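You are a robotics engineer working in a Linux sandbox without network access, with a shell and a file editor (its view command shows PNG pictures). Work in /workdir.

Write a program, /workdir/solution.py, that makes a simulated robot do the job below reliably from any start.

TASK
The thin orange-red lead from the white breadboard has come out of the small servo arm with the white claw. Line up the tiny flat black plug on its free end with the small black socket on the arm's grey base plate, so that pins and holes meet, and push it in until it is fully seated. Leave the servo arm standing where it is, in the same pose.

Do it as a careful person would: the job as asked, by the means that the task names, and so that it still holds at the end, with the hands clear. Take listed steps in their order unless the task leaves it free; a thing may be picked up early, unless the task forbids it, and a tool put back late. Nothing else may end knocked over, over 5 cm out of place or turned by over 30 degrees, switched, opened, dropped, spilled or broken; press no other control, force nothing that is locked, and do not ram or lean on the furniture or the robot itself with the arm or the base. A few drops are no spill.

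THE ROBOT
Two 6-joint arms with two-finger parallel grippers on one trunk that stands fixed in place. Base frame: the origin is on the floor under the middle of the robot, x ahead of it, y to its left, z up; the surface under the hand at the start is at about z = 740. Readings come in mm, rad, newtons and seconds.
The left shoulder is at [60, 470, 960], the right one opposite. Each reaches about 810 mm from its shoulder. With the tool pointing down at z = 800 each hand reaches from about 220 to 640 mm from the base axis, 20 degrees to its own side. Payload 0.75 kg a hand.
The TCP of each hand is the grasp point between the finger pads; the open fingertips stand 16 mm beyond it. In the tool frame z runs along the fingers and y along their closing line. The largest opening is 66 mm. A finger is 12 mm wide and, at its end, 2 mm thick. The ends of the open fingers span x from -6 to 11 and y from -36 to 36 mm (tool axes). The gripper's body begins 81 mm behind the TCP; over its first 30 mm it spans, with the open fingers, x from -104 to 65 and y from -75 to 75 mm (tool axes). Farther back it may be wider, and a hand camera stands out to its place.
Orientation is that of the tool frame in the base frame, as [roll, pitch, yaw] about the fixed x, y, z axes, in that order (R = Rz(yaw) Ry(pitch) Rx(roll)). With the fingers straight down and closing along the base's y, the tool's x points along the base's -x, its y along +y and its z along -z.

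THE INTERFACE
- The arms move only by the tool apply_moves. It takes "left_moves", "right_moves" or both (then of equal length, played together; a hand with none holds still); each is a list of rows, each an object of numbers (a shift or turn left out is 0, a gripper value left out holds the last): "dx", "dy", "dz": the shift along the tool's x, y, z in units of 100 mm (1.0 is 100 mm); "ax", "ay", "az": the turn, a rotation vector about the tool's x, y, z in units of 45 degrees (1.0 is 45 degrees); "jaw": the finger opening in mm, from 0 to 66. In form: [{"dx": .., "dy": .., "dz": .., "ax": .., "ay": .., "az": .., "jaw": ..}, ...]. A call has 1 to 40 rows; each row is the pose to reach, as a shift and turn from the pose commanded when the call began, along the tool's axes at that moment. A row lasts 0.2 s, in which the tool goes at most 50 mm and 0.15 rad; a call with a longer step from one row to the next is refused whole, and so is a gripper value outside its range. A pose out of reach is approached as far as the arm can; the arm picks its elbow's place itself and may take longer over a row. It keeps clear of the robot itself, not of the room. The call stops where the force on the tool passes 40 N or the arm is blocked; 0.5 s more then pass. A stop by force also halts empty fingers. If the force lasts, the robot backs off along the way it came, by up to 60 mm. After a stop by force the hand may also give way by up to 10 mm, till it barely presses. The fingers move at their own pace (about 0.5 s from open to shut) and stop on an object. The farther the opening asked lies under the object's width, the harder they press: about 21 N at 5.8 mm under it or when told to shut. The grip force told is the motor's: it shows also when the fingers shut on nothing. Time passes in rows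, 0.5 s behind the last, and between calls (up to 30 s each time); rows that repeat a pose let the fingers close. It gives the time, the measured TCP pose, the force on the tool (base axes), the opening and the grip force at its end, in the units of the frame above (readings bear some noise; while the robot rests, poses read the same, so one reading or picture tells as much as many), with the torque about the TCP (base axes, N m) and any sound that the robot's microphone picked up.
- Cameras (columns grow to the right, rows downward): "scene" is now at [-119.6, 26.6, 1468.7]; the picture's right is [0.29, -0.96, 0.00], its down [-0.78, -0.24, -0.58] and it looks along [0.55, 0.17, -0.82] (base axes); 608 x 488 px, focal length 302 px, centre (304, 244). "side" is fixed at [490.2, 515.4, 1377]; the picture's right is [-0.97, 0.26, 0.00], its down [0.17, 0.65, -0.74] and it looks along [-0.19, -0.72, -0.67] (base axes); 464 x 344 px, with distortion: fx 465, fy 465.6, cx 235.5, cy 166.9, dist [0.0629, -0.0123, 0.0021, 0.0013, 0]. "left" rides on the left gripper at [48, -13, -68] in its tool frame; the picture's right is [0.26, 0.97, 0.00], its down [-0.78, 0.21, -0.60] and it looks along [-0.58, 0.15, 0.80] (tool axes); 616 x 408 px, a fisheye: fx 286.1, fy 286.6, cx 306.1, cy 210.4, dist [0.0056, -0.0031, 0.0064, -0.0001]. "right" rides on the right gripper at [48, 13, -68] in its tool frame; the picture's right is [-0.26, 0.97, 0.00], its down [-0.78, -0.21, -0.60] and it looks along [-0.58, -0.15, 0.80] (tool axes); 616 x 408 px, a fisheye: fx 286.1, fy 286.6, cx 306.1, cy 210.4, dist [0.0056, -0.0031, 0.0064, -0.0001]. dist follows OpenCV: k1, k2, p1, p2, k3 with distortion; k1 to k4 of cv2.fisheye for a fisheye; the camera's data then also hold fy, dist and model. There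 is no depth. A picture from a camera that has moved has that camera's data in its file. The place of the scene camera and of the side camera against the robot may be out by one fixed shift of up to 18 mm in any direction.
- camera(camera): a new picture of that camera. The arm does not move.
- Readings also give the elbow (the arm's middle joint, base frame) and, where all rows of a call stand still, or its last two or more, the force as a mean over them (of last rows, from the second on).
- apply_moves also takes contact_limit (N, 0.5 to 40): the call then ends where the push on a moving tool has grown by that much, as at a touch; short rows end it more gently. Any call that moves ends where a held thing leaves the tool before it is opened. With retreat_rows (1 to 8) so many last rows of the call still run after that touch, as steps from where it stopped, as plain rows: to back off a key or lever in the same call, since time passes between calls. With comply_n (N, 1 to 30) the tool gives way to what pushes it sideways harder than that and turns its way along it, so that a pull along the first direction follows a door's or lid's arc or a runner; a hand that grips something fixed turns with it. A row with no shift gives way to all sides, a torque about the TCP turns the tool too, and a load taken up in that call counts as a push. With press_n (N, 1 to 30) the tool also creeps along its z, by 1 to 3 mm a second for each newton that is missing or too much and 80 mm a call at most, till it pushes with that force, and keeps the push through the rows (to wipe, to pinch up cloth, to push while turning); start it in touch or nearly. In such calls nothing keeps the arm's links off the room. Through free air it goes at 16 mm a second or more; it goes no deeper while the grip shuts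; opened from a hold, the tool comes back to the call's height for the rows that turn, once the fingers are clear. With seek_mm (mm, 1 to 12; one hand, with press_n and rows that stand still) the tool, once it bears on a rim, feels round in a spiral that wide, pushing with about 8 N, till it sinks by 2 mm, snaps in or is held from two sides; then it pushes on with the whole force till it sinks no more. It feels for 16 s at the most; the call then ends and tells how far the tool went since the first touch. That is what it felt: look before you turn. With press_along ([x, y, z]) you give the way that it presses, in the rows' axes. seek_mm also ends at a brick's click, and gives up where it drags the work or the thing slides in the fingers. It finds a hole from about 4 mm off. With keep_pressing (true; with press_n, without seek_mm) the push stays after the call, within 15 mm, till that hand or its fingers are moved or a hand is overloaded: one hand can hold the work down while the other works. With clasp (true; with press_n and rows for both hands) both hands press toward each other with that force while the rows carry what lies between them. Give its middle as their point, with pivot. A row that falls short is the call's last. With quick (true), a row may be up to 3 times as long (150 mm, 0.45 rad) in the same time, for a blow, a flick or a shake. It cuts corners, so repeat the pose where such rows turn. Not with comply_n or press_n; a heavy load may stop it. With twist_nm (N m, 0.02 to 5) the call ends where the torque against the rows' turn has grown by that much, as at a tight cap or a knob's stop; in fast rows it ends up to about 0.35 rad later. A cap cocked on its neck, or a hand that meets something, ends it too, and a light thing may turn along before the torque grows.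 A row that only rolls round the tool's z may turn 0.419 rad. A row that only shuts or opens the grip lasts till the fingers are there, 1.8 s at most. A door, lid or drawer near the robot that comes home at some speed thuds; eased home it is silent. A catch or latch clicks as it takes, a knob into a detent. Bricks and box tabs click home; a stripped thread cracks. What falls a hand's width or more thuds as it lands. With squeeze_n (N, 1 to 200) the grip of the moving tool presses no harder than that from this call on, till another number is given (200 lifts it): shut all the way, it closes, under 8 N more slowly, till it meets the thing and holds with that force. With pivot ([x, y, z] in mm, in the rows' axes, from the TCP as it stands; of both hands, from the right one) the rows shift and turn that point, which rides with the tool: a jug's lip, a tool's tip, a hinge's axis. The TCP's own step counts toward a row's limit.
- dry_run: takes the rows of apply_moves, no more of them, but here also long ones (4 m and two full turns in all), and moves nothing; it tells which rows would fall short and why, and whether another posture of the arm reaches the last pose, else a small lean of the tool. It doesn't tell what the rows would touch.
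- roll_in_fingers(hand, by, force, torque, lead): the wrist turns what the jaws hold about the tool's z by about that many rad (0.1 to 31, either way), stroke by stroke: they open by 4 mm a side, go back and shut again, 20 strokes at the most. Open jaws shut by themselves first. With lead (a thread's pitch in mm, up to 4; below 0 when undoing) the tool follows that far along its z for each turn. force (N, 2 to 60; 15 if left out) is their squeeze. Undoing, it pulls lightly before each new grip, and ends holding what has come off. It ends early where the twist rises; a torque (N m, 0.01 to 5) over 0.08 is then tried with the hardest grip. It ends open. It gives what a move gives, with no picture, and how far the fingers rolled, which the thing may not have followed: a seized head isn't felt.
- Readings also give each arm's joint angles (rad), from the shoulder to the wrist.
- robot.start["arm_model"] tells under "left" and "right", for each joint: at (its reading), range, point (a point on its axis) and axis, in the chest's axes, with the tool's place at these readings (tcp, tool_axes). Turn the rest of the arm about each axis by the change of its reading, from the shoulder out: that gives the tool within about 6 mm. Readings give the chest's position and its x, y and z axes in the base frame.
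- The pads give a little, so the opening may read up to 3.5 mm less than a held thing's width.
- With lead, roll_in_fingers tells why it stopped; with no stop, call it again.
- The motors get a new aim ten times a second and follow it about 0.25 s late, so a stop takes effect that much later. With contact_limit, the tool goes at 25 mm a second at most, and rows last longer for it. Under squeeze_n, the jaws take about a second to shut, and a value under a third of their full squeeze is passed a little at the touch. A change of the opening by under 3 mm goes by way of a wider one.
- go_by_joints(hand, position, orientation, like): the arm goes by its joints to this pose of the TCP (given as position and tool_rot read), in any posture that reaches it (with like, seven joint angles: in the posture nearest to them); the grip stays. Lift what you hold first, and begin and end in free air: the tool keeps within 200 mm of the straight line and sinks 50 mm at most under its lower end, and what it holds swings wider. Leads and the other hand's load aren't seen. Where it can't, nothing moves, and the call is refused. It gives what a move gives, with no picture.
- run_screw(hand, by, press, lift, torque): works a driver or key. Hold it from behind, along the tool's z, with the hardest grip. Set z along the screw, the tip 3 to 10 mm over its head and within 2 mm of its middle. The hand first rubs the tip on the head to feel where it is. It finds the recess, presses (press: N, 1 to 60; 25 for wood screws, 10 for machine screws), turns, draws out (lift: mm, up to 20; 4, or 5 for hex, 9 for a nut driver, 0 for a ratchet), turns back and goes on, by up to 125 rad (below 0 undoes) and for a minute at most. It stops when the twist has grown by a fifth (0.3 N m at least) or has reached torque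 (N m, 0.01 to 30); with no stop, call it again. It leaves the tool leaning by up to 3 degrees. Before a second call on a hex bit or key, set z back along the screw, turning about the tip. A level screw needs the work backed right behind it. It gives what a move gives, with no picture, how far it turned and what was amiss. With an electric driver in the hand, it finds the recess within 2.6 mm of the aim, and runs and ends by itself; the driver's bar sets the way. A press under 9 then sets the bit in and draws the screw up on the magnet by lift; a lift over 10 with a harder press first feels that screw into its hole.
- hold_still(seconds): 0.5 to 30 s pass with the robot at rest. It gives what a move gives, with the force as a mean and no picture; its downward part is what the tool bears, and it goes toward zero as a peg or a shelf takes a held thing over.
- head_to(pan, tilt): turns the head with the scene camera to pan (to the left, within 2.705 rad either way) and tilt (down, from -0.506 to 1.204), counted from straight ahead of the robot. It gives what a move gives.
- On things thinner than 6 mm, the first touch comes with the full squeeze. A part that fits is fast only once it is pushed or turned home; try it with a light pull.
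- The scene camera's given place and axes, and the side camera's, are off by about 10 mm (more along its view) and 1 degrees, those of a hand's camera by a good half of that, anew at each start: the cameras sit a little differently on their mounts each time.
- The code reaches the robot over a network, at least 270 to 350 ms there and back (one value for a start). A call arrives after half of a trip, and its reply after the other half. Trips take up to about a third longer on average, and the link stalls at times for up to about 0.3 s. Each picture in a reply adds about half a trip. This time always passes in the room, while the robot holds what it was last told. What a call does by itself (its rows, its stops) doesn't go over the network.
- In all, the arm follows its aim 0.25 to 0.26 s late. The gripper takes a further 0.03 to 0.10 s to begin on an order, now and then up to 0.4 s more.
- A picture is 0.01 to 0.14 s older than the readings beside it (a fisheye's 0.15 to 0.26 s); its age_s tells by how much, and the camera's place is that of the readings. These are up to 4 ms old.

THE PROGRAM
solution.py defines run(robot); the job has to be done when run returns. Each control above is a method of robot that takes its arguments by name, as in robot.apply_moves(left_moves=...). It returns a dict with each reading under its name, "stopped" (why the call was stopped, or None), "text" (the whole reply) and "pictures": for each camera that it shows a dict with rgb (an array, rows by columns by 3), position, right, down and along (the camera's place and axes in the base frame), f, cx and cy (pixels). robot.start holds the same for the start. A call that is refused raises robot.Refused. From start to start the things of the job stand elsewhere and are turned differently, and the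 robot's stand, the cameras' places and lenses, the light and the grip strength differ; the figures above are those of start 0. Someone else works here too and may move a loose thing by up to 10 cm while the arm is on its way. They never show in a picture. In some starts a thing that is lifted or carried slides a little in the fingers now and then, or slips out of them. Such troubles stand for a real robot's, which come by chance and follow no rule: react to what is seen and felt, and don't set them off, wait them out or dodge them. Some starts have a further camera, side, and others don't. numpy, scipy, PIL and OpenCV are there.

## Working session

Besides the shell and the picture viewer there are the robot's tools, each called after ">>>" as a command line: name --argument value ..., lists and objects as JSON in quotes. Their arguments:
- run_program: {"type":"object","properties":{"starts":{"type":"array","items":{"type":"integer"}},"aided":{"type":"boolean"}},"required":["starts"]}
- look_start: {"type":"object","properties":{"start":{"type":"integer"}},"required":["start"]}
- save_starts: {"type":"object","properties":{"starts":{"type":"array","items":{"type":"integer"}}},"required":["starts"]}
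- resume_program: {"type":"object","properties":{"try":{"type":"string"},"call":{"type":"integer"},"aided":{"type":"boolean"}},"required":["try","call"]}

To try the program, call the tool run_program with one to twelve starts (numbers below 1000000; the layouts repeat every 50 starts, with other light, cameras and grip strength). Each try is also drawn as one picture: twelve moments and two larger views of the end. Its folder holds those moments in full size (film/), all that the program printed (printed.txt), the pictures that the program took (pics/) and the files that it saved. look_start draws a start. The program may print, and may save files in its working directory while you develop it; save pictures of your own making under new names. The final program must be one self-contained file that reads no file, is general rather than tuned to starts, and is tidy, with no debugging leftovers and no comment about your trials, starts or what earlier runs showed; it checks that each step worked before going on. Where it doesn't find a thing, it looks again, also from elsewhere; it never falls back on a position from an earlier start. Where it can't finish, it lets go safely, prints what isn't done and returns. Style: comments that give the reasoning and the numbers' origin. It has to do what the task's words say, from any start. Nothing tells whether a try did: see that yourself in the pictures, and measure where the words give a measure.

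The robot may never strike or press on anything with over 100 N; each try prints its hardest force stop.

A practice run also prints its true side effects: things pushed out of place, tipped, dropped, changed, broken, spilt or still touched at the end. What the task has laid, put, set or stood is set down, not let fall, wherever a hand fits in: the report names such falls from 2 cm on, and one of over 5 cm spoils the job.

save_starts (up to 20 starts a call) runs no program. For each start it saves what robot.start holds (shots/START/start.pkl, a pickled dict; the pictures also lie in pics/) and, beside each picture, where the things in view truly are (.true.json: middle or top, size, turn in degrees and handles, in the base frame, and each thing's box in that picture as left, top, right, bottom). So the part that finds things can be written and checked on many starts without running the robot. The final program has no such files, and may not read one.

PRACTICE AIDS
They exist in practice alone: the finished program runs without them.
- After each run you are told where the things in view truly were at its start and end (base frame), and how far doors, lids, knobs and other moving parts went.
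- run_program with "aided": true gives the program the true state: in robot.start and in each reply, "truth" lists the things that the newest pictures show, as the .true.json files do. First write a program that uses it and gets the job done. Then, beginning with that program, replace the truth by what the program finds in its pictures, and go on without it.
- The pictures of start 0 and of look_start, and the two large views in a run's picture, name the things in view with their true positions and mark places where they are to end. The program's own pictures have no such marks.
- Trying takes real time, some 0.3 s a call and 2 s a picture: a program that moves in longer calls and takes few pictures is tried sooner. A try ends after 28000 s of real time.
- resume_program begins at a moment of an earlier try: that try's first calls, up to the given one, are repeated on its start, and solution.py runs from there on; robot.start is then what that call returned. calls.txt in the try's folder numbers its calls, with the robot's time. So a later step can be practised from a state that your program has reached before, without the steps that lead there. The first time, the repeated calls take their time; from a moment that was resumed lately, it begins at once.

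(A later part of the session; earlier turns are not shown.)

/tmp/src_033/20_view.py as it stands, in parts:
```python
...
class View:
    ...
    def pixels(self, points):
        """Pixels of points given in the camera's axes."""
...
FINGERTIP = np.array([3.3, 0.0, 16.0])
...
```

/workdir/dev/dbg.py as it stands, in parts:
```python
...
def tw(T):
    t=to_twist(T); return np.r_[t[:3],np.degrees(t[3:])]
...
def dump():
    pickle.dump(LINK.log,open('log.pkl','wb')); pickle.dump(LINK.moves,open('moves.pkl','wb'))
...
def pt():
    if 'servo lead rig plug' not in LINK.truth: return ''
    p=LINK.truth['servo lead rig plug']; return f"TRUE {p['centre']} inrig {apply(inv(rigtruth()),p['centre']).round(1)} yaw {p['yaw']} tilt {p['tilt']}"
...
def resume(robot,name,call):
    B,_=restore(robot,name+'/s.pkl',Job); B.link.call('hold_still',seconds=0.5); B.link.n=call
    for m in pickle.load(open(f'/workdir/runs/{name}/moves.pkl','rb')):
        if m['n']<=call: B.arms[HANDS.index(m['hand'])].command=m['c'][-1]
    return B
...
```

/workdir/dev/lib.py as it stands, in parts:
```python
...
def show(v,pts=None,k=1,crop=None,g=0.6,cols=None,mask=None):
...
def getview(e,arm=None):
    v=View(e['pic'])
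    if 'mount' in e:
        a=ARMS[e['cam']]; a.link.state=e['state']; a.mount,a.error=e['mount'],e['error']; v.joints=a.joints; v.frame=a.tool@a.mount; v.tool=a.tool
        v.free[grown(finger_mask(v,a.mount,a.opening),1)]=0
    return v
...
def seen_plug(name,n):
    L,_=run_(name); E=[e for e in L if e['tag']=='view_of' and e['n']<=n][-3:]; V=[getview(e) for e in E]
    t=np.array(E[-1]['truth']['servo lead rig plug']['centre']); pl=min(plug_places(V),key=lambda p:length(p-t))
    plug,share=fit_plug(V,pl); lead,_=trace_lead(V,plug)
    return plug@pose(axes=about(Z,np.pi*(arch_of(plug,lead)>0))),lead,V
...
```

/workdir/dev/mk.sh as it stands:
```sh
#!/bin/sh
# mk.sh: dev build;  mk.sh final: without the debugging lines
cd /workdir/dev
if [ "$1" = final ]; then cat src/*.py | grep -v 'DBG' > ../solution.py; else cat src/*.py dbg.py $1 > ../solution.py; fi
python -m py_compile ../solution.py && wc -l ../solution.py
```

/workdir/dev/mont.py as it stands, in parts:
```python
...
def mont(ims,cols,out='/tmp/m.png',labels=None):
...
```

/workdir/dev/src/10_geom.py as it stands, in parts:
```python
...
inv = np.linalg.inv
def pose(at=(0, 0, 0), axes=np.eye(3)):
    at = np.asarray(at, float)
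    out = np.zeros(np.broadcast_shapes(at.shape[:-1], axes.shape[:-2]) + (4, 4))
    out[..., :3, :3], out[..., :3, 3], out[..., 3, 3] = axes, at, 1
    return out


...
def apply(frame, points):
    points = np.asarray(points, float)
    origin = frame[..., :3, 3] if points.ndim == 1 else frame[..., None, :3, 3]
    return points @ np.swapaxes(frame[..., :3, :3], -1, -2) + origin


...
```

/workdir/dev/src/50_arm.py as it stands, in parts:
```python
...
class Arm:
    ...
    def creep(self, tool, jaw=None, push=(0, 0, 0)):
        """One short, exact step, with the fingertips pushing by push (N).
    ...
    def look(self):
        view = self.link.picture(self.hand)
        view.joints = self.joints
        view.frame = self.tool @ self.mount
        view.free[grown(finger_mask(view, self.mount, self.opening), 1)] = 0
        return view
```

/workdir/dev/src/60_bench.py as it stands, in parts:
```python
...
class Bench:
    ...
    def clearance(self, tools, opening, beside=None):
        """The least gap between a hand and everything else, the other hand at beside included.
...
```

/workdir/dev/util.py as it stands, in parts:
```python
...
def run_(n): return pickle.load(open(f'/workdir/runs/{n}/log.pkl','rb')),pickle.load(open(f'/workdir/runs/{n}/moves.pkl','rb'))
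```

View /tmp/a.png

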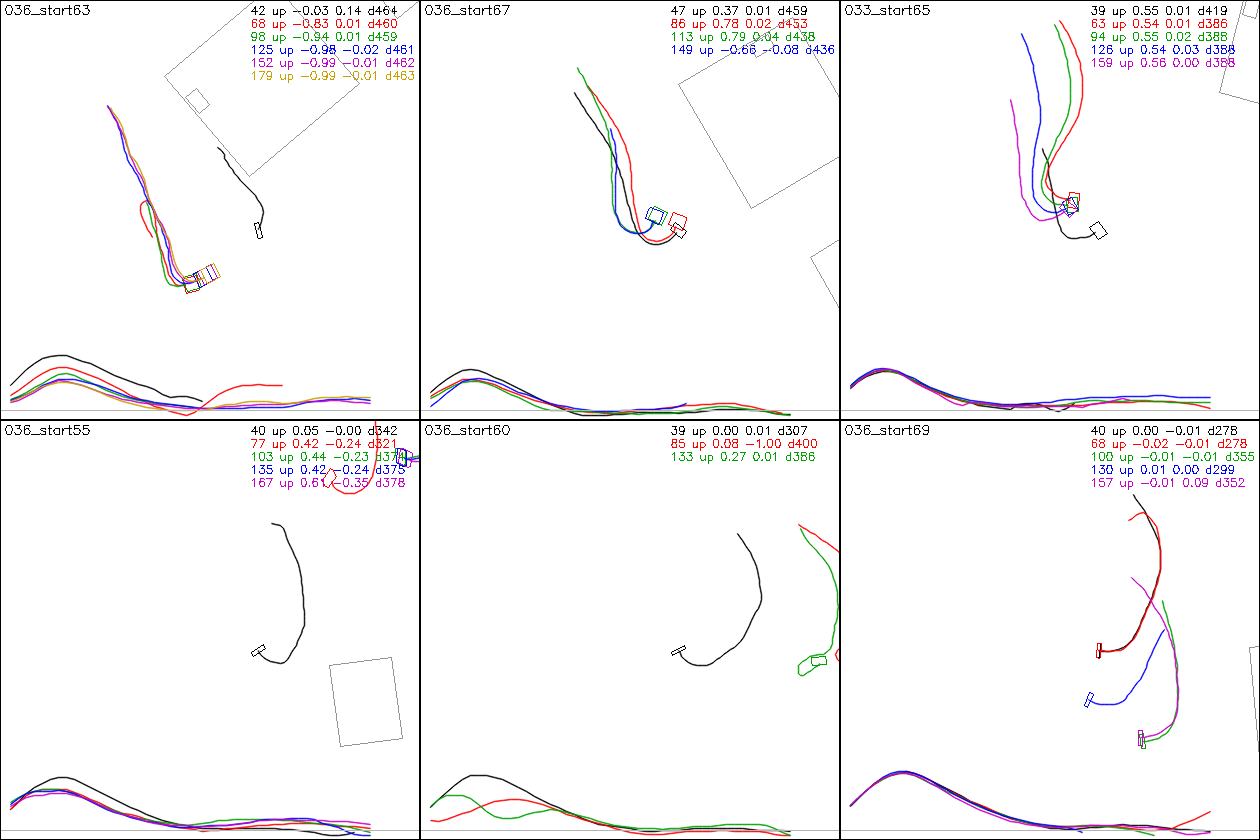

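```bash
cd /workdir/dev; cat > strip.py <<'E'
from lib import *
# strip.py run:n0-n1 ... : hand pictures round the fingertips, and the plug's true course
ims=[]
for a in sys.argv[1:]:
    name,r=a.split(':'); n0,n1=map(int,r.split('-')); L,M=run_(name)
    for e in L:
        if e['cam']!='scene' and n0<=e['n']<=n1 and e['tag']!='view_of':
            v=getview(e); p=e['truth']['servo lead rig plug']; c=v.pixels(apply(inv(e['mount']),FINGERTIP)).astype(int)
            im=show(v,k=1.25,crop=(c[0]-100,c[1]-100,c[0]+100,c[1]+70),g=0.7); cv2.putText(im,f"{name[-3:]} {e['n']} {e['tag']} y{p['yaw']:.0f} t{p['tilt']}",(2,12),0,0.45,(255,0,0),1); ims.append(im)
    last=None
    for m in M:
        if n0<=m['n']<=n1:
            p=m['truth']['servo lead rig plug']; s=f"w{m['w']:.0f} {np.array(p['centre'],int).tolist()} {p['yaw']:.0f} {p['tilt']}"
            if s!=last: print(m['n'],m['tag'][0],s,end='; ')
            last=s
    print()
if ims: mont(ims,5,'/tmp/a.png')
E
python strip.py 036_start69:43-57 036_start69:103-117 036_start69:160-175 036_start69:83-83 036_start69:145-145 036_start55:55-55 036_start63:57-58
```

```text
43 c w17 [457, 115, 746] 85 0; 56 g w0 [457, 115, 746] 85 0; 
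103 c w14 [381, 79, 746] 96 0; 112 c w14 [382, 79, 746] 96 0; 113 c w14 [382, 79, 746] 97 1; 116 g w0 [416, 123, 746] 66 1; 
160 c w14 [384, 80, 747] 87 6; 169 c w14 [384, 80, 747] 88 7; 172 c w14 [384, 80, 747] 88 6; 173 g w2 [385, 79, 746] 102 4; 174 f w2 [369, 75, 757] 102 5; 



58 g w11 [289, -2, 745] 107 46; 
```

View /tmp/a.png

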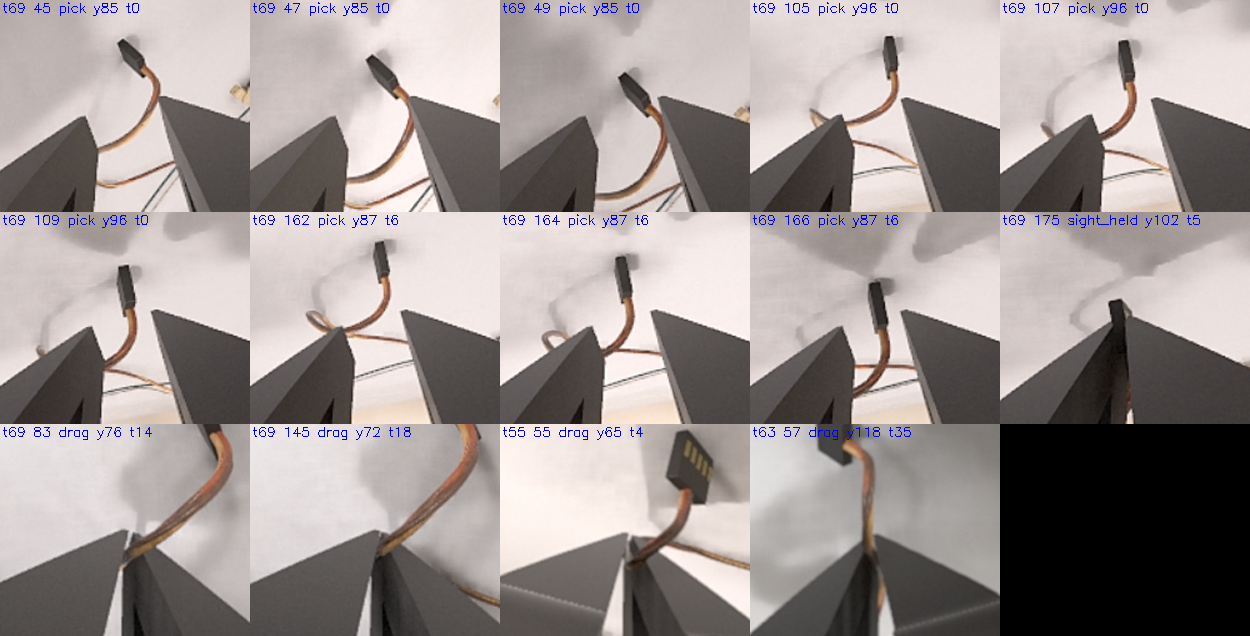

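```bash
cd /workdir/dev; grep -h approach ../runs/036_start69/detail.txt | cut -c1-80; for s in 55 60 61 63 64 66 67 68; do echo $s; grep -h approach ../runs/036_start$s/detail.txt | awk 'NR%3==0' | cut -c1-66; done; cat > a_.py <<'E'
from lib import *
# where the hand believes the plug is at the last approach view, against truth, per single view (size cue) 
for name in sorted(glob.glob('/workdir/runs/03[36]_*')):
    name=name.split('/')[-1]; L,M=run_(name)
    for i,e in enumerate(L):
        if e['tag']=='sight_held' and L[i-1]['tag']=='pick':
            l=[x for x in open(f'/workdir/runs/{name}/detail.txt') if x.startswith(f"{e['n']} held")]
            print(name,e['cam'],l[0][:62].strip(), l[1].split('yaw')[0][8:]+l[1].split('TRUE')[1].split('inrig')[0] if len(l)>1 else '')
E
python a_.py
```

```text
45 approach [ 1.65 -0.57  0.6 ] [ 0.53 -0.11 -1.23] 0.98
47 approach [-1.8  11.05  9.73] [-0.99 -0.88  1.63] 0.8333333333333334
49 approach [-2.07 12.52  8.83] [-2.04 -0.71  2.37] 0.7432432432432432
105 approach [ 1.73 -1.17  1.02] [-0.51 -1.35 -1.42] 0.98
107 approach [0.14 7.69 6.14] [-1.44 -1.95  0.23] 0.9375
109 approach [0.46 6.19 5.11] [-0.77 -2.28  0.02] 0.9647887323943662
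162 approach [ 0.8  -0.6   1.38] [-0.4  -0.45 -1.1 ] 0.9791666666666666
164 approach [ 0.7  -0.05  1.71] [-1.08 -0.64 -1.05] 0.9897959183673469
166 approach [0.51 0.62 1.93] [ 0.16 -0.89 -0.89] 0.9868421052631579
55
111 approach [0.89 0.47 0.16] [-1.26  0.92 -0.67] 0.96688741721854
143 approach [-0.41 -1.79 -0.74] [-0.52  0.47 -0.05] 0.93150684931
175 approach [ 0.09 -0.9  -0.37] [-1.09  1.29  0.82] 0.99305555555
60
47 approach [-1.38  0.23  1.44] [ 0.72 -4.12  2.22] 0.957831325301
142 approach [ 0.5  -1.78  2.83] [-0.47  0.43 -0.64] 0.96825396825
61
47 approach [0.26 0.97 0.57] [ 0.01 -0.33  0.66] 0.985074626865671
63
76 approach [-1.57  0.18  4.61] [-2.2  -0.51  0.22] 0.675862068965
188 approach [-0.14 -0.5   2.03] [-0.1  -5.18  4.2 ] 0.99431818181
216 approach [-3.9  -1.06  2.8 ] [ 0.31 -3.04 -0.45] 0.81920903954
64
48 approach [-2.13 -0.16  1.27] [-0.28 -7.31 -0.16] 0.961956521739
66
51 approach [-0.74  1.74  2.01] [ 0.25  1.21 -0.95] 0.748466257668
84 approach [0.32 0.32 2.75] [-1.25  1.04 -1.3 ] 0.994444444444444
67
56 approach [ 1.09 -1.02  0.25] [-0.88 -0.52  1.72] 0.7265625
121 approach [-0.05 -0.58  1.44] [-0.62 -0.77  1.06] 0.95402298850
157 approach [-4.83 -0.52  0.98] [-2.43 -0.99 -3.  ] 0.99346405228
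68
47 approach [-3.34 -0.95  1.33] [ 0.52 -4.56  1.68] 0.994444444444
033_start50 left 103 held 2.1 [ 0.64  0.14 -0.23] [-0.35 -2.39  0.26] 0.95  [399.7 225.1 763.6]  [398.0, 224.0, 765.0] 
033_start50 left 135 held 2.1 [ 1.31  0.13 -0.86] [ 0.44 -3.03  0.29] 0.9583333  [397.  225.3 763.1]  [395.0, 225.0, 764.0] 
033_start50 left 167 held 1.9 [-1.71 -0.01  0.08] [-0.39 -0.43 -0.07] 0.9  [396.2 224.1 763. ]  [393.0, 225.0, 761.0] 
033_start53 right 83 held 2.2 [ 1.46 -0.04  1.2 ] [-0.17 -1.17 -0.57] 0.96428571 [355.3  13.7 755.9]  [360.0, 15.0, 755.0] 
033_start55 right 86 held 2.4 [0.01 0.01 0.04] [-0.02 -0.01  0.01] 0.0 
033_start57 right 171 held 2.1 [ 0.73 -0.04  0.69] [ 0.13  0.26 -0.44] 0.9411764  [538.8   3.3 755. ]  [546.0, 6.0, 754.0] 
033_start62 right 82 held 2.1 [-0.33  0.02  0.37] [ 0.08 -0.39  0.06] 0.88888888 [283.6 155.9 749.5]  [283.0, 155.0, 748.0] 
033_start65 left 80 held 0.9 [ 1.16 -0.08  1.12] [ 0.33  1.43 -0.  ] 0.28 
033_start65 left 111 held 2.2 [-1.51 -0.08  0.37] [ 0.19  1.28 -0.16] 0.9444444  [330.4 119.3 760.3]  [331.0, 120.0, 760.0] 
033_start65 left 143 held 2.2 [ 1.94 -0.09  1.87] [-0.12 14.08 -0.42] 0.9523809  [331.1 118.  760.8]  [331.0, 117.0, 760.0] 
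033_start65 left 176 held 2.5 [-1.77 -0.05  0.17] [-0.26 -1.97 -0.29] 0.9473684  [329.  112.3 759.1]  [330.0, 114.0, 759.0] 
036_start55 right 120 held 2.1 [0.3  0.25 1.31] [-0.6  -1.04  0.84] 0.9230769230  [530.7 -48.3 761. ]  [532.0, -41.0, 759.0] 
036_start55 right 152 held 2.1 [ 0.2  -0.06 -0.27] [ 0.03 -0.12 -0.08] 0.75  [532.4 -48.5 760.5]  [532.0, -42.0, 760.0] 
036_start55 right 184 held 2.1 [-0.86  0.31  1.38] [-0.68 -2.17  1.31] 0.9285714  [531.6 -50.9 760.5]  [533.0, -44.0, 759.0] 
036_start60 left 56 held 11.4 [-0.33  0.07 -0.12] [-1.07 -5.97  0.85] 0.96 [394.  164.9 758.2]  [396.0, 164.0, 758.0] 
036_start60 right 151 held 2.1 [-1.8   0.16  0.07] [-0.3  -0.79  0.58] 0.8333333  [392.7  50.  768.4]  [394.0, 51.0, 766.0] 
036_start61 left 56 held 2.2 [ 0.16 -0.12  0.13] [ 0.13 -1.94 -0.12] 0.96428571 [404.6 209.8 761.7]  [407.0, 209.0, 759.0] 
036_start64 left 57 held 11.2 [ 1.61 -0.15  0.95] [ -1.42 -14.84   3.59] 0.9729 [406.9  98.2 755.8]  [417.0, 95.0, 754.0] 
036_start66 right 60 held 2.2 [ 1.74 -0.14 -0.14] [-0.03  0.35 -0.62] 0.96 [404.7 102.8 757.9]  [404.0, 106.0, 756.0] 
036_start66 left 93 held 2.2 [0.89 0.03 0.85] [-0.15 -3.68  0.1 ] 0.96666666666 [420.2 114.  764.4]  [421.0, 118.0, 765.0] 
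036_start67 right 65 held 2.1 [-0.44  0.11  2.29] [ 0.44 -3.45  0.58] 0.88888888 [342.4 -24.4 754.2]  [342.0, -21.0, 755.0] 
036_start67 right 130 held 2.1 [ 3.28 -0.12  2.74] [2.75 3.63 1.7 ] 0.9666666666  [354.4  -9.2 748. ]  [356.0, -5.0, 749.0] 
036_start67 right 166 held 2.1 [ 4.35 -0.41 -1.37] [ 0.79  0.61 -0.58] 0.8918918  [353.5 -21.  749.5]  [352.0, -19.0, 751.0] 
036_start68 left 56 held 11.5 [-1.43 -0.   -0.01] [-0.38 -7.96  1.35] 0.9523809 [472.   41.  762.8]  [469.0, 37.0, 761.0] 
036_start69 right 175 held 2.0 [-0.08 -0.01 -0.02] [-0.33 -1.14 -0.41] 0.96  [366.7  76.4 758.8]  [369.0, 75.0, 757.0] 
```

```bash
cd /workdir/dev; python strip.py 036_start60:56-75 036_start60:151-215 | cut -c1-2500; grep -E "^(6[0-9]|7[0-9]|15[0-9]|16[0-9]) " ../runs/036_start60/detail.txt | cut -c1-150
```

```text
58 f w11 [391, 6, 769] -14 4; 60 f w11 [384, -29, 769] -20 5; 61 f w11 [391, -21, 769] -20 5; 62 c w11 [390, -21, 769] -20 5; 64 c w11 [395, -22, 772] -20 4; 65 c w11 [397, -24, 768] -20 4; 67 c w11 [397, -25, 765] -20 4; 68 c w11 [398, -24, 764] -20 4; 69 c w11 [398, -25, 765] -20 4; 70 c w12 [397, -24, 762] -20 1; 71 c w12 [397, -24, 762] -20 0; 73 g w16 [397, -24, 762] -20 0; 74 f w15 [410, 23, 746] 0 90; 
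153 f w2 [402, -2, 771] -19 91; 155 f w2 [385, -28, 770] -22 91; 156 f w2 [392, -19, 770] -22 91; 157 c w2 [393, -19, 771] -22 91; 159 c w2 [397, -21, 769] -22 91; 160 c w2 [398, -21, 766] -22 91; 161 c w2 [399, -21, 764] -22 91; 162 c w2 [399, -21, 763] -22 91; 163 c w2 [398, -20, 763] -22 91; 164 c w2 [398, -21, 762] -22 91; 165 c w2 [399, -21, 762] -22 91; 166 c w2 [399, -21, 762] -22 90; 167 c w2 [399, -21, 762] -22 89; 169 c w2 [399, -21, 762] -22 86; 170 c w2 [400, -21, 762] -21 90; 171 c w2 [400, -21, 762] -22 90; 172 c w2 [401, -20, 762] -22 92; 173 c w2 [401, -20, 762] -22 91; 174 c w2 [401, -20, 762] -22 92; 175 c w2 [401, -20, 762] -22 84; 176 c w2 [400, -21, 763] -22 77; 178 c w2 [400, -19, 764] -22 77; 179 c w2 [400, -18, 763] -22 77; 180 c w2 [401, -18, 763] -22 77; 181 c w2 [400, -19, 763] -22 77; 182 c w2 [400, -18, 762] -22 79; 184 c w2 [400, -18, 763] -22 76; 185 c w2 [400, -19, 763] -22 74; 186 c w2 [400, -19, 762] -22 80; 187 c w2 [400, -18, 762] -22 85; 188 c w2 [400, -18, 762] -22 90; 189 c w2 [400, -17, 762] -22 95; 190 c w2 [400, -17, 762] -22 87; 191 c w2 [399, -18, 763] -22 80; 192 c w2 [397, -23, 763] -22 80; 194 c w2 [398, -23, 763] -22 80; 195 c w2 [397, -23, 763] -22 80; 196 c w2 [398, -23, 763] -22 80; 197 c w2 [398, -23, 762] -22 80; 198 c w2 [397, -23, 762] -22 80; 199 c w2 [397, -24, 763] -22 78; 200 c w2 [398, -23, 762] -22 79; 201 c w2 [398, -24, 762] -22 85; 202 c w2 [398, -23, 762] -22 90; 203 c w2 [399, -23, 762] -22 92; 204 c w2 [399, -22, 762] -22 93; 205 c w2 [399, -22, 762] -22 84; 206 c w2 [399, -23, 763] -22 77; 207 c w2 [393, -23, 769] -22 78; 208 f w2 [402, -5, 772] -19 77; 210 f w2 [385, -30, 768] -22 77; 211 f w2 [392, -22, 769] -22 77; 214 c w2 [397, -23, 770] -22 76; 215 c w2 [399, -22, 767] -22 76; 
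60 slack 11.968698473699238
63 socket [-0.57 -0.85  1.07] [ 0.1  -0.03  0.61] 0.7777777777777778
63 hover [-59.3  22.6  28.8] yaw -0 tilt 1 TRUE [390.0, -21.0, 769.0] inrig [-59.9  21.4  29. ] yaw -20.0 tilt 5
64 ins 0 [-1.96  1.58  9.5   0.01  0.09  0.06] [-8.6, 19.4, 3.4] 11.4
65 ins 1 [ 0.13  0.24  5.51  0.29  0.1  -0.09] [-9.5, 21.9, 4.9] 11.4
66 ins 2 [ 0.27  0.15  5.51  0.2   0.07 -0.16] [-5.8, 11.8, 3.6] 11.4
67 ins 3 [ 0.79 -0.46  2.33 -0.02  0.02  0.09] [-1.8, 4.7, 4.7] 11.4
68 ins 4 [ 1.07 -0.13  1.84  0.11 -0.13  0.05] [6.1, -11.1, -7.4] 11.4
69 ins 5 [ 1.14 -0.82  2.14 -0.19 -0.09  0.08] [7.5, -19.2, -6.6] 11.4
70 ins 6 [ 0.07 -0.04 -0.62 -0.07 -0.19 -0.35] [6.4, -13.8, 1.6] 11.5
70 snapped at step 6
75 moved 0.0027100271002710027 369
151 held 2.1 [-1.8   0.16  0.07] [-0.3  -0.79  0.58] 0.8333333333333334
151 held [392.7  50.  768.4] yaw 3 tilt 15 TRUE [394.0, 51.0, 766.0] inrig [-77.1  91.5  26. ] yaw 4.0 tilt 90
152 moved 0.0 369
152 seat 1.530854351641136 [ 0.  0.  0.  0.  0. -6.]
154 held 2.1 [-0.12  0.01  0.36] [ 0.05 -0.49  0.1 ] 0.8571428571428571
154 held [400.1  -2.8 773.7] yaw -20 tilt 9 TRUE [402.0, -2.0, 771.0] inrig [-54.   43.1  31. ] yaw -19.0 tilt 91
154 seat 1.3274736159182365 [ 0.  0.  0.  0.  0. -6.]
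155 slack 11.893874560661175
158 socket [-0.26  0.31  0.41] [ 0.24 -0.5  -0.08] 0.8362573099415205
158 hover [-57.8  22.1  33. ] yaw -6 tilt 1 TRUE [393.0, -19.0, 771.0] inrig [-57.6  24.2  31. ] yaw -22.0 tilt 91
159 ins 0 [-1.33  0.61  9.33  0.03 -0.02  0.16] [-9.9, -11.0, 2.5] 2.1
160 ins 1 [-0.58  0.33  6.41 -0.09  0.08 -0.03] [-5.7, -7.3, 4.9] 2.1
161 ins 2 [-0.05  1.19  4.34  0.13  0.07 -0.23] [-2.9, -3.5, 4.9] 2.1
162 ins 3 [ 0.41  1.11  3.82  0.24 -0.15 -0.22] [6.0, 7.8, 0.2] 2.1
163 ins 4 [-0.52  1.36  3.97  0.24  0.12 -0.16] [0.0, 1.1, 3.3] 2.1
164 ins 5 [-0.11  0.54  2.47  0.16 -0.05  0.4 ] [-1.1, 0.8, 6.6] 2.1
165 ins 6 [ 0.71  0.79  2.31  0.13 -0.15 -0.04] [-2.9, -4.0, 6.8] 2.1
166 ins 7 [0.75 1.24 2.39 0.32 0.05 0.04] [-0.5, 0.0, 6.4] 2.1
167 ins 8 [ 0.78  0.97  1.94  0.25 -0.05 -0.12] [-2.4, -2.4, 10.7] 2.1
168 ins 9 [ 0.73  0.83  1.84  0.25 -0.05 -0.13] [2.6, 3.6, 11.0] 2.1
169 ins 10 [0.5  0.61 1.77 5.13 0.05 0.11] [10.1, 14.7, -1.6] 2.1
```

View /tmp/a.png

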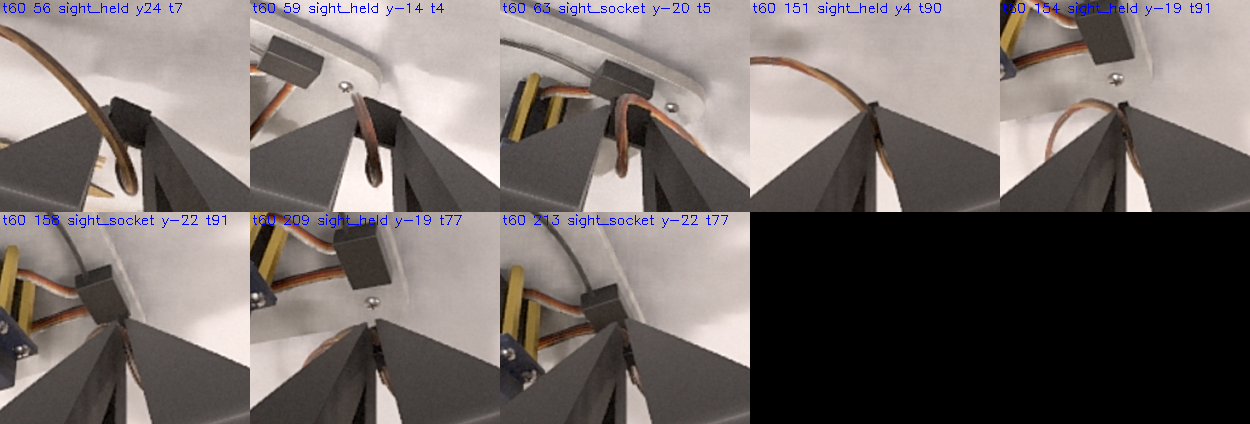

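```bash
cd /workdir/dev; cat > y6.py <<'E'
def run(robot):
    B=resume(robot,'036_start60',73); l,r=B.arms; T=l.tool
    try:
        print(tw(inv(B.rig)@T),B.clearance(T,l.opening),B.clearance(T,22))
        l.look()
        for z in (2,4,7,10,14,18,24,32,45):
            l.creep(T@pose([0,0,-z])); l.look(); print(z,tw(inv(T)@l.tool),l.opening,pt())
    except Failed as f: print(f)
    finally: dump()
E
./mk.sh y6.py
```

```text
1693 ../solution.py
```

>>> resume_program --try "036_start60" --call 73 --aided true

```text
start 60: the program ran to its end; ended at 174 s after 20 calls; force stops 0; side effects: none; picture: runs/037_start60/film.png
truly, at the start (base frame, mm): servo lead rig plug middle [408.0, 172.0, 746.0], turned 26.0 degrees; servo claw rig middle [441.0, -59.0, 765.0], turned -17.0 degrees; crocodile clip middle [600.0, 312.0, 800.0], turned -142.0 degrees; roll wire middle [603.0, 316.0, 793.0]; tilt knob middle [563.0, 219.0, 769.0], turned to -50.0 degrees (shut -150.0, open 150.0); pan wire middle [605.0, 315.0, 794.0]; claw wire middle [616.0, 294.0, 798.0]; knob board middle [572.0, 237.0, 760.0], turned -52.0 degrees; servo lead middle [572.0, 193.0, 765.0]; claw turntable middle [440.0, -63.0, 815.0], turned to -0.0 degrees (shut -75.0, open 75.0); claw knob middle [583.0, 194.0, 769.0], turned to 0.0 degrees (shut -150.0, open 150.0); tilt wire middle [649.0, 280.0, 801.0]; claw boom middle [483.0, -81.0, 826.0], turned to -0.0 degrees (shut -25.0, open 50.0); timer chip middle [663.0, 309.0, 804.0], turned -142.0 degrees; crocodile clip middle [659.0, 238.0, 793.0], turned -142.0 degrees; weight disc middle [649.0, 313.0, 768.0], turned -102.0 degrees
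truly, at the end (base frame, mm): servo lead rig plug middle [397.0, -24.0, 762.0], turned -20.0 degrees; servo claw rig middle [441.0, -59.0, 765.0], turned -17.0 degrees; claw turntable middle [440.0, -62.0, 815.0], turned to -0.0 degrees (shut -75.0, open 75.0); claw boom middle [483.0, -81.0, 826.0], turned to -0.1 degrees (shut -25.0, open 50.0); claw wrist middle [535.0, -94.0, 815.0], turned to 0.0 degrees (shut -75.0, open 75.0); claw thumb middle [579.0, -80.0, 828.0], turned to 17.5 degrees (shut 0.0, open 35.0); claw finger middle [568.0, -118.0, 828.0], turned to 17.5 degrees (shut 0.0, open 35.0); servo lead middle [551.0, 132.0, 772.0]; claw knob middle [583.0, 194.0, 769.0], turned to -0.0 degrees (shut -150.0, open 150.0); tilt knob middle [563.0, 219.0, 769.0], turned to -50.0 degrees (shut -150.0, open 150.0); knob board middle [572.0, 237.0, 760.0], turned -52.0 degrees; roll knob middle [544.0, 244.0, 769.0], turned to -0.0 degrees (shut -150.0, open 150.0); pan knob middle [524.0, 269.0, 769.0], turned to -0.0 degrees (shut -150.0, open 150.0); stripboard middle [525.0, -645.0, 748.0], turned -84.0 degrees; pliers middle [607.0, -666.0, 748.0], turned -94.0 degrees; crocodile clip middle [653.0, 236.0, 793.0], turned -145.0 degrees
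truly, parts that move: tilt knob turns from -150 (shut) to 150 (open) degrees: -50 at the start, -50 to -50 on the way, -50 at the end; claw turntable turns from -75 (shut) to 75 (open) degrees: -0 at the start, -0 to -0 on the way, -0 at the end; claw knob turns from -150 (shut) to 150 (open) degrees: 0 at the start, 0 to 0 on the way, -0 at the end; claw boom turns from -25 (shut) to 50 (open) degrees: -0 at the start, -0.1 to -0 on the way, -0.1 at the end; claw wrist turns from -75 (shut) to 75 (open) degrees: 0 at the start, 0 to 0 on the way, 0 at the end; claw finger turns from 0 (shut) to 35 (open) degrees: 17.5 at the start, 17.5 to 17.5 on the way, 17.5 at the end; claw thumb turns from 0 (shut) to 35 (open) degrees: 17.5 at the start, 17.5 to 17.5 on the way, 17.5 at the end; pan knob turns from -150 (shut) to 150 (open) degrees: -0 at the start, -0 to -0 on the way, -0 at the end
[-60.26  20.02  35.12 -19.13 145.62   4.04] 12.272788047790527 10.713202476501465
2 [ 1.12 -0.41 -1.44 -0.18  0.17 -0.09] 15.6 TRUE [397.0, -24.0, 762.0] inrig [-52.3  20.6  22. ] yaw -20.0 tilt 0
4 [ 1.27 -0.25 -2.14 -0.13  0.29 -0.18] 15.6 TRUE [397.0, -24.0, 762.0] inrig [-52.3  20.6  22. ] yaw -20.0 tilt 0
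7 [-1.5  -1.27 -6.83  0.15  0.07 -0.36] 15.4 TRUE [397.0, -24.0, 762.0] inrig [-52.3  20.6  22. ] yaw -20.0 tilt 0
10 [-1.15 -0.65 -9.45  0.14 -0.1  -0.03] 15.4 TRUE [397.0, -24.0, 762.0] inrig [-52.3  20.6  22. ] yaw -20.0 tilt 0
14 [  0.79   0.06 -13.49   0.17   0.01   0.11] 15.4 TRUE [397.0, -24.0, 762.0] inrig [-52.3  20.6  22. ] yaw -20.0 tilt 0
18 [  0.95   0.06 -18.59   0.22   0.02   0.02] 15.4 TRUE [397.0, -24.0, 762.0] inrig [-52.3  20.6  22. ] yaw -20.0 tilt 0
24 [  1.04   1.04 -23.07  -0.28   0.2    0.22] 15.4 TRUE [397.0, -24.0, 762.0] inrig [-52.3  20.6  22. ] yaw -20.0 tilt 0
32 [ -0.38   0.52 -32.69   0.11  -0.08  -0.19] 15.4 TRUE [397.0, -24.0, 762.0] inrig [-52.3  20.6  22. ] yaw -20.0 tilt 0
45 [ -0.81  -0.25 -45.91  -0.17  -0.06  -0.15] 15.4 TRUE [397.0, -24.0, 762.0] inrig [-52.3  20.6  22. ] yaw -20.0 tilt 0
```

```bash
cd /workdir/dev; python strip.py 037_start60:0-200 >/dev/null
```

```text
(no output)
```

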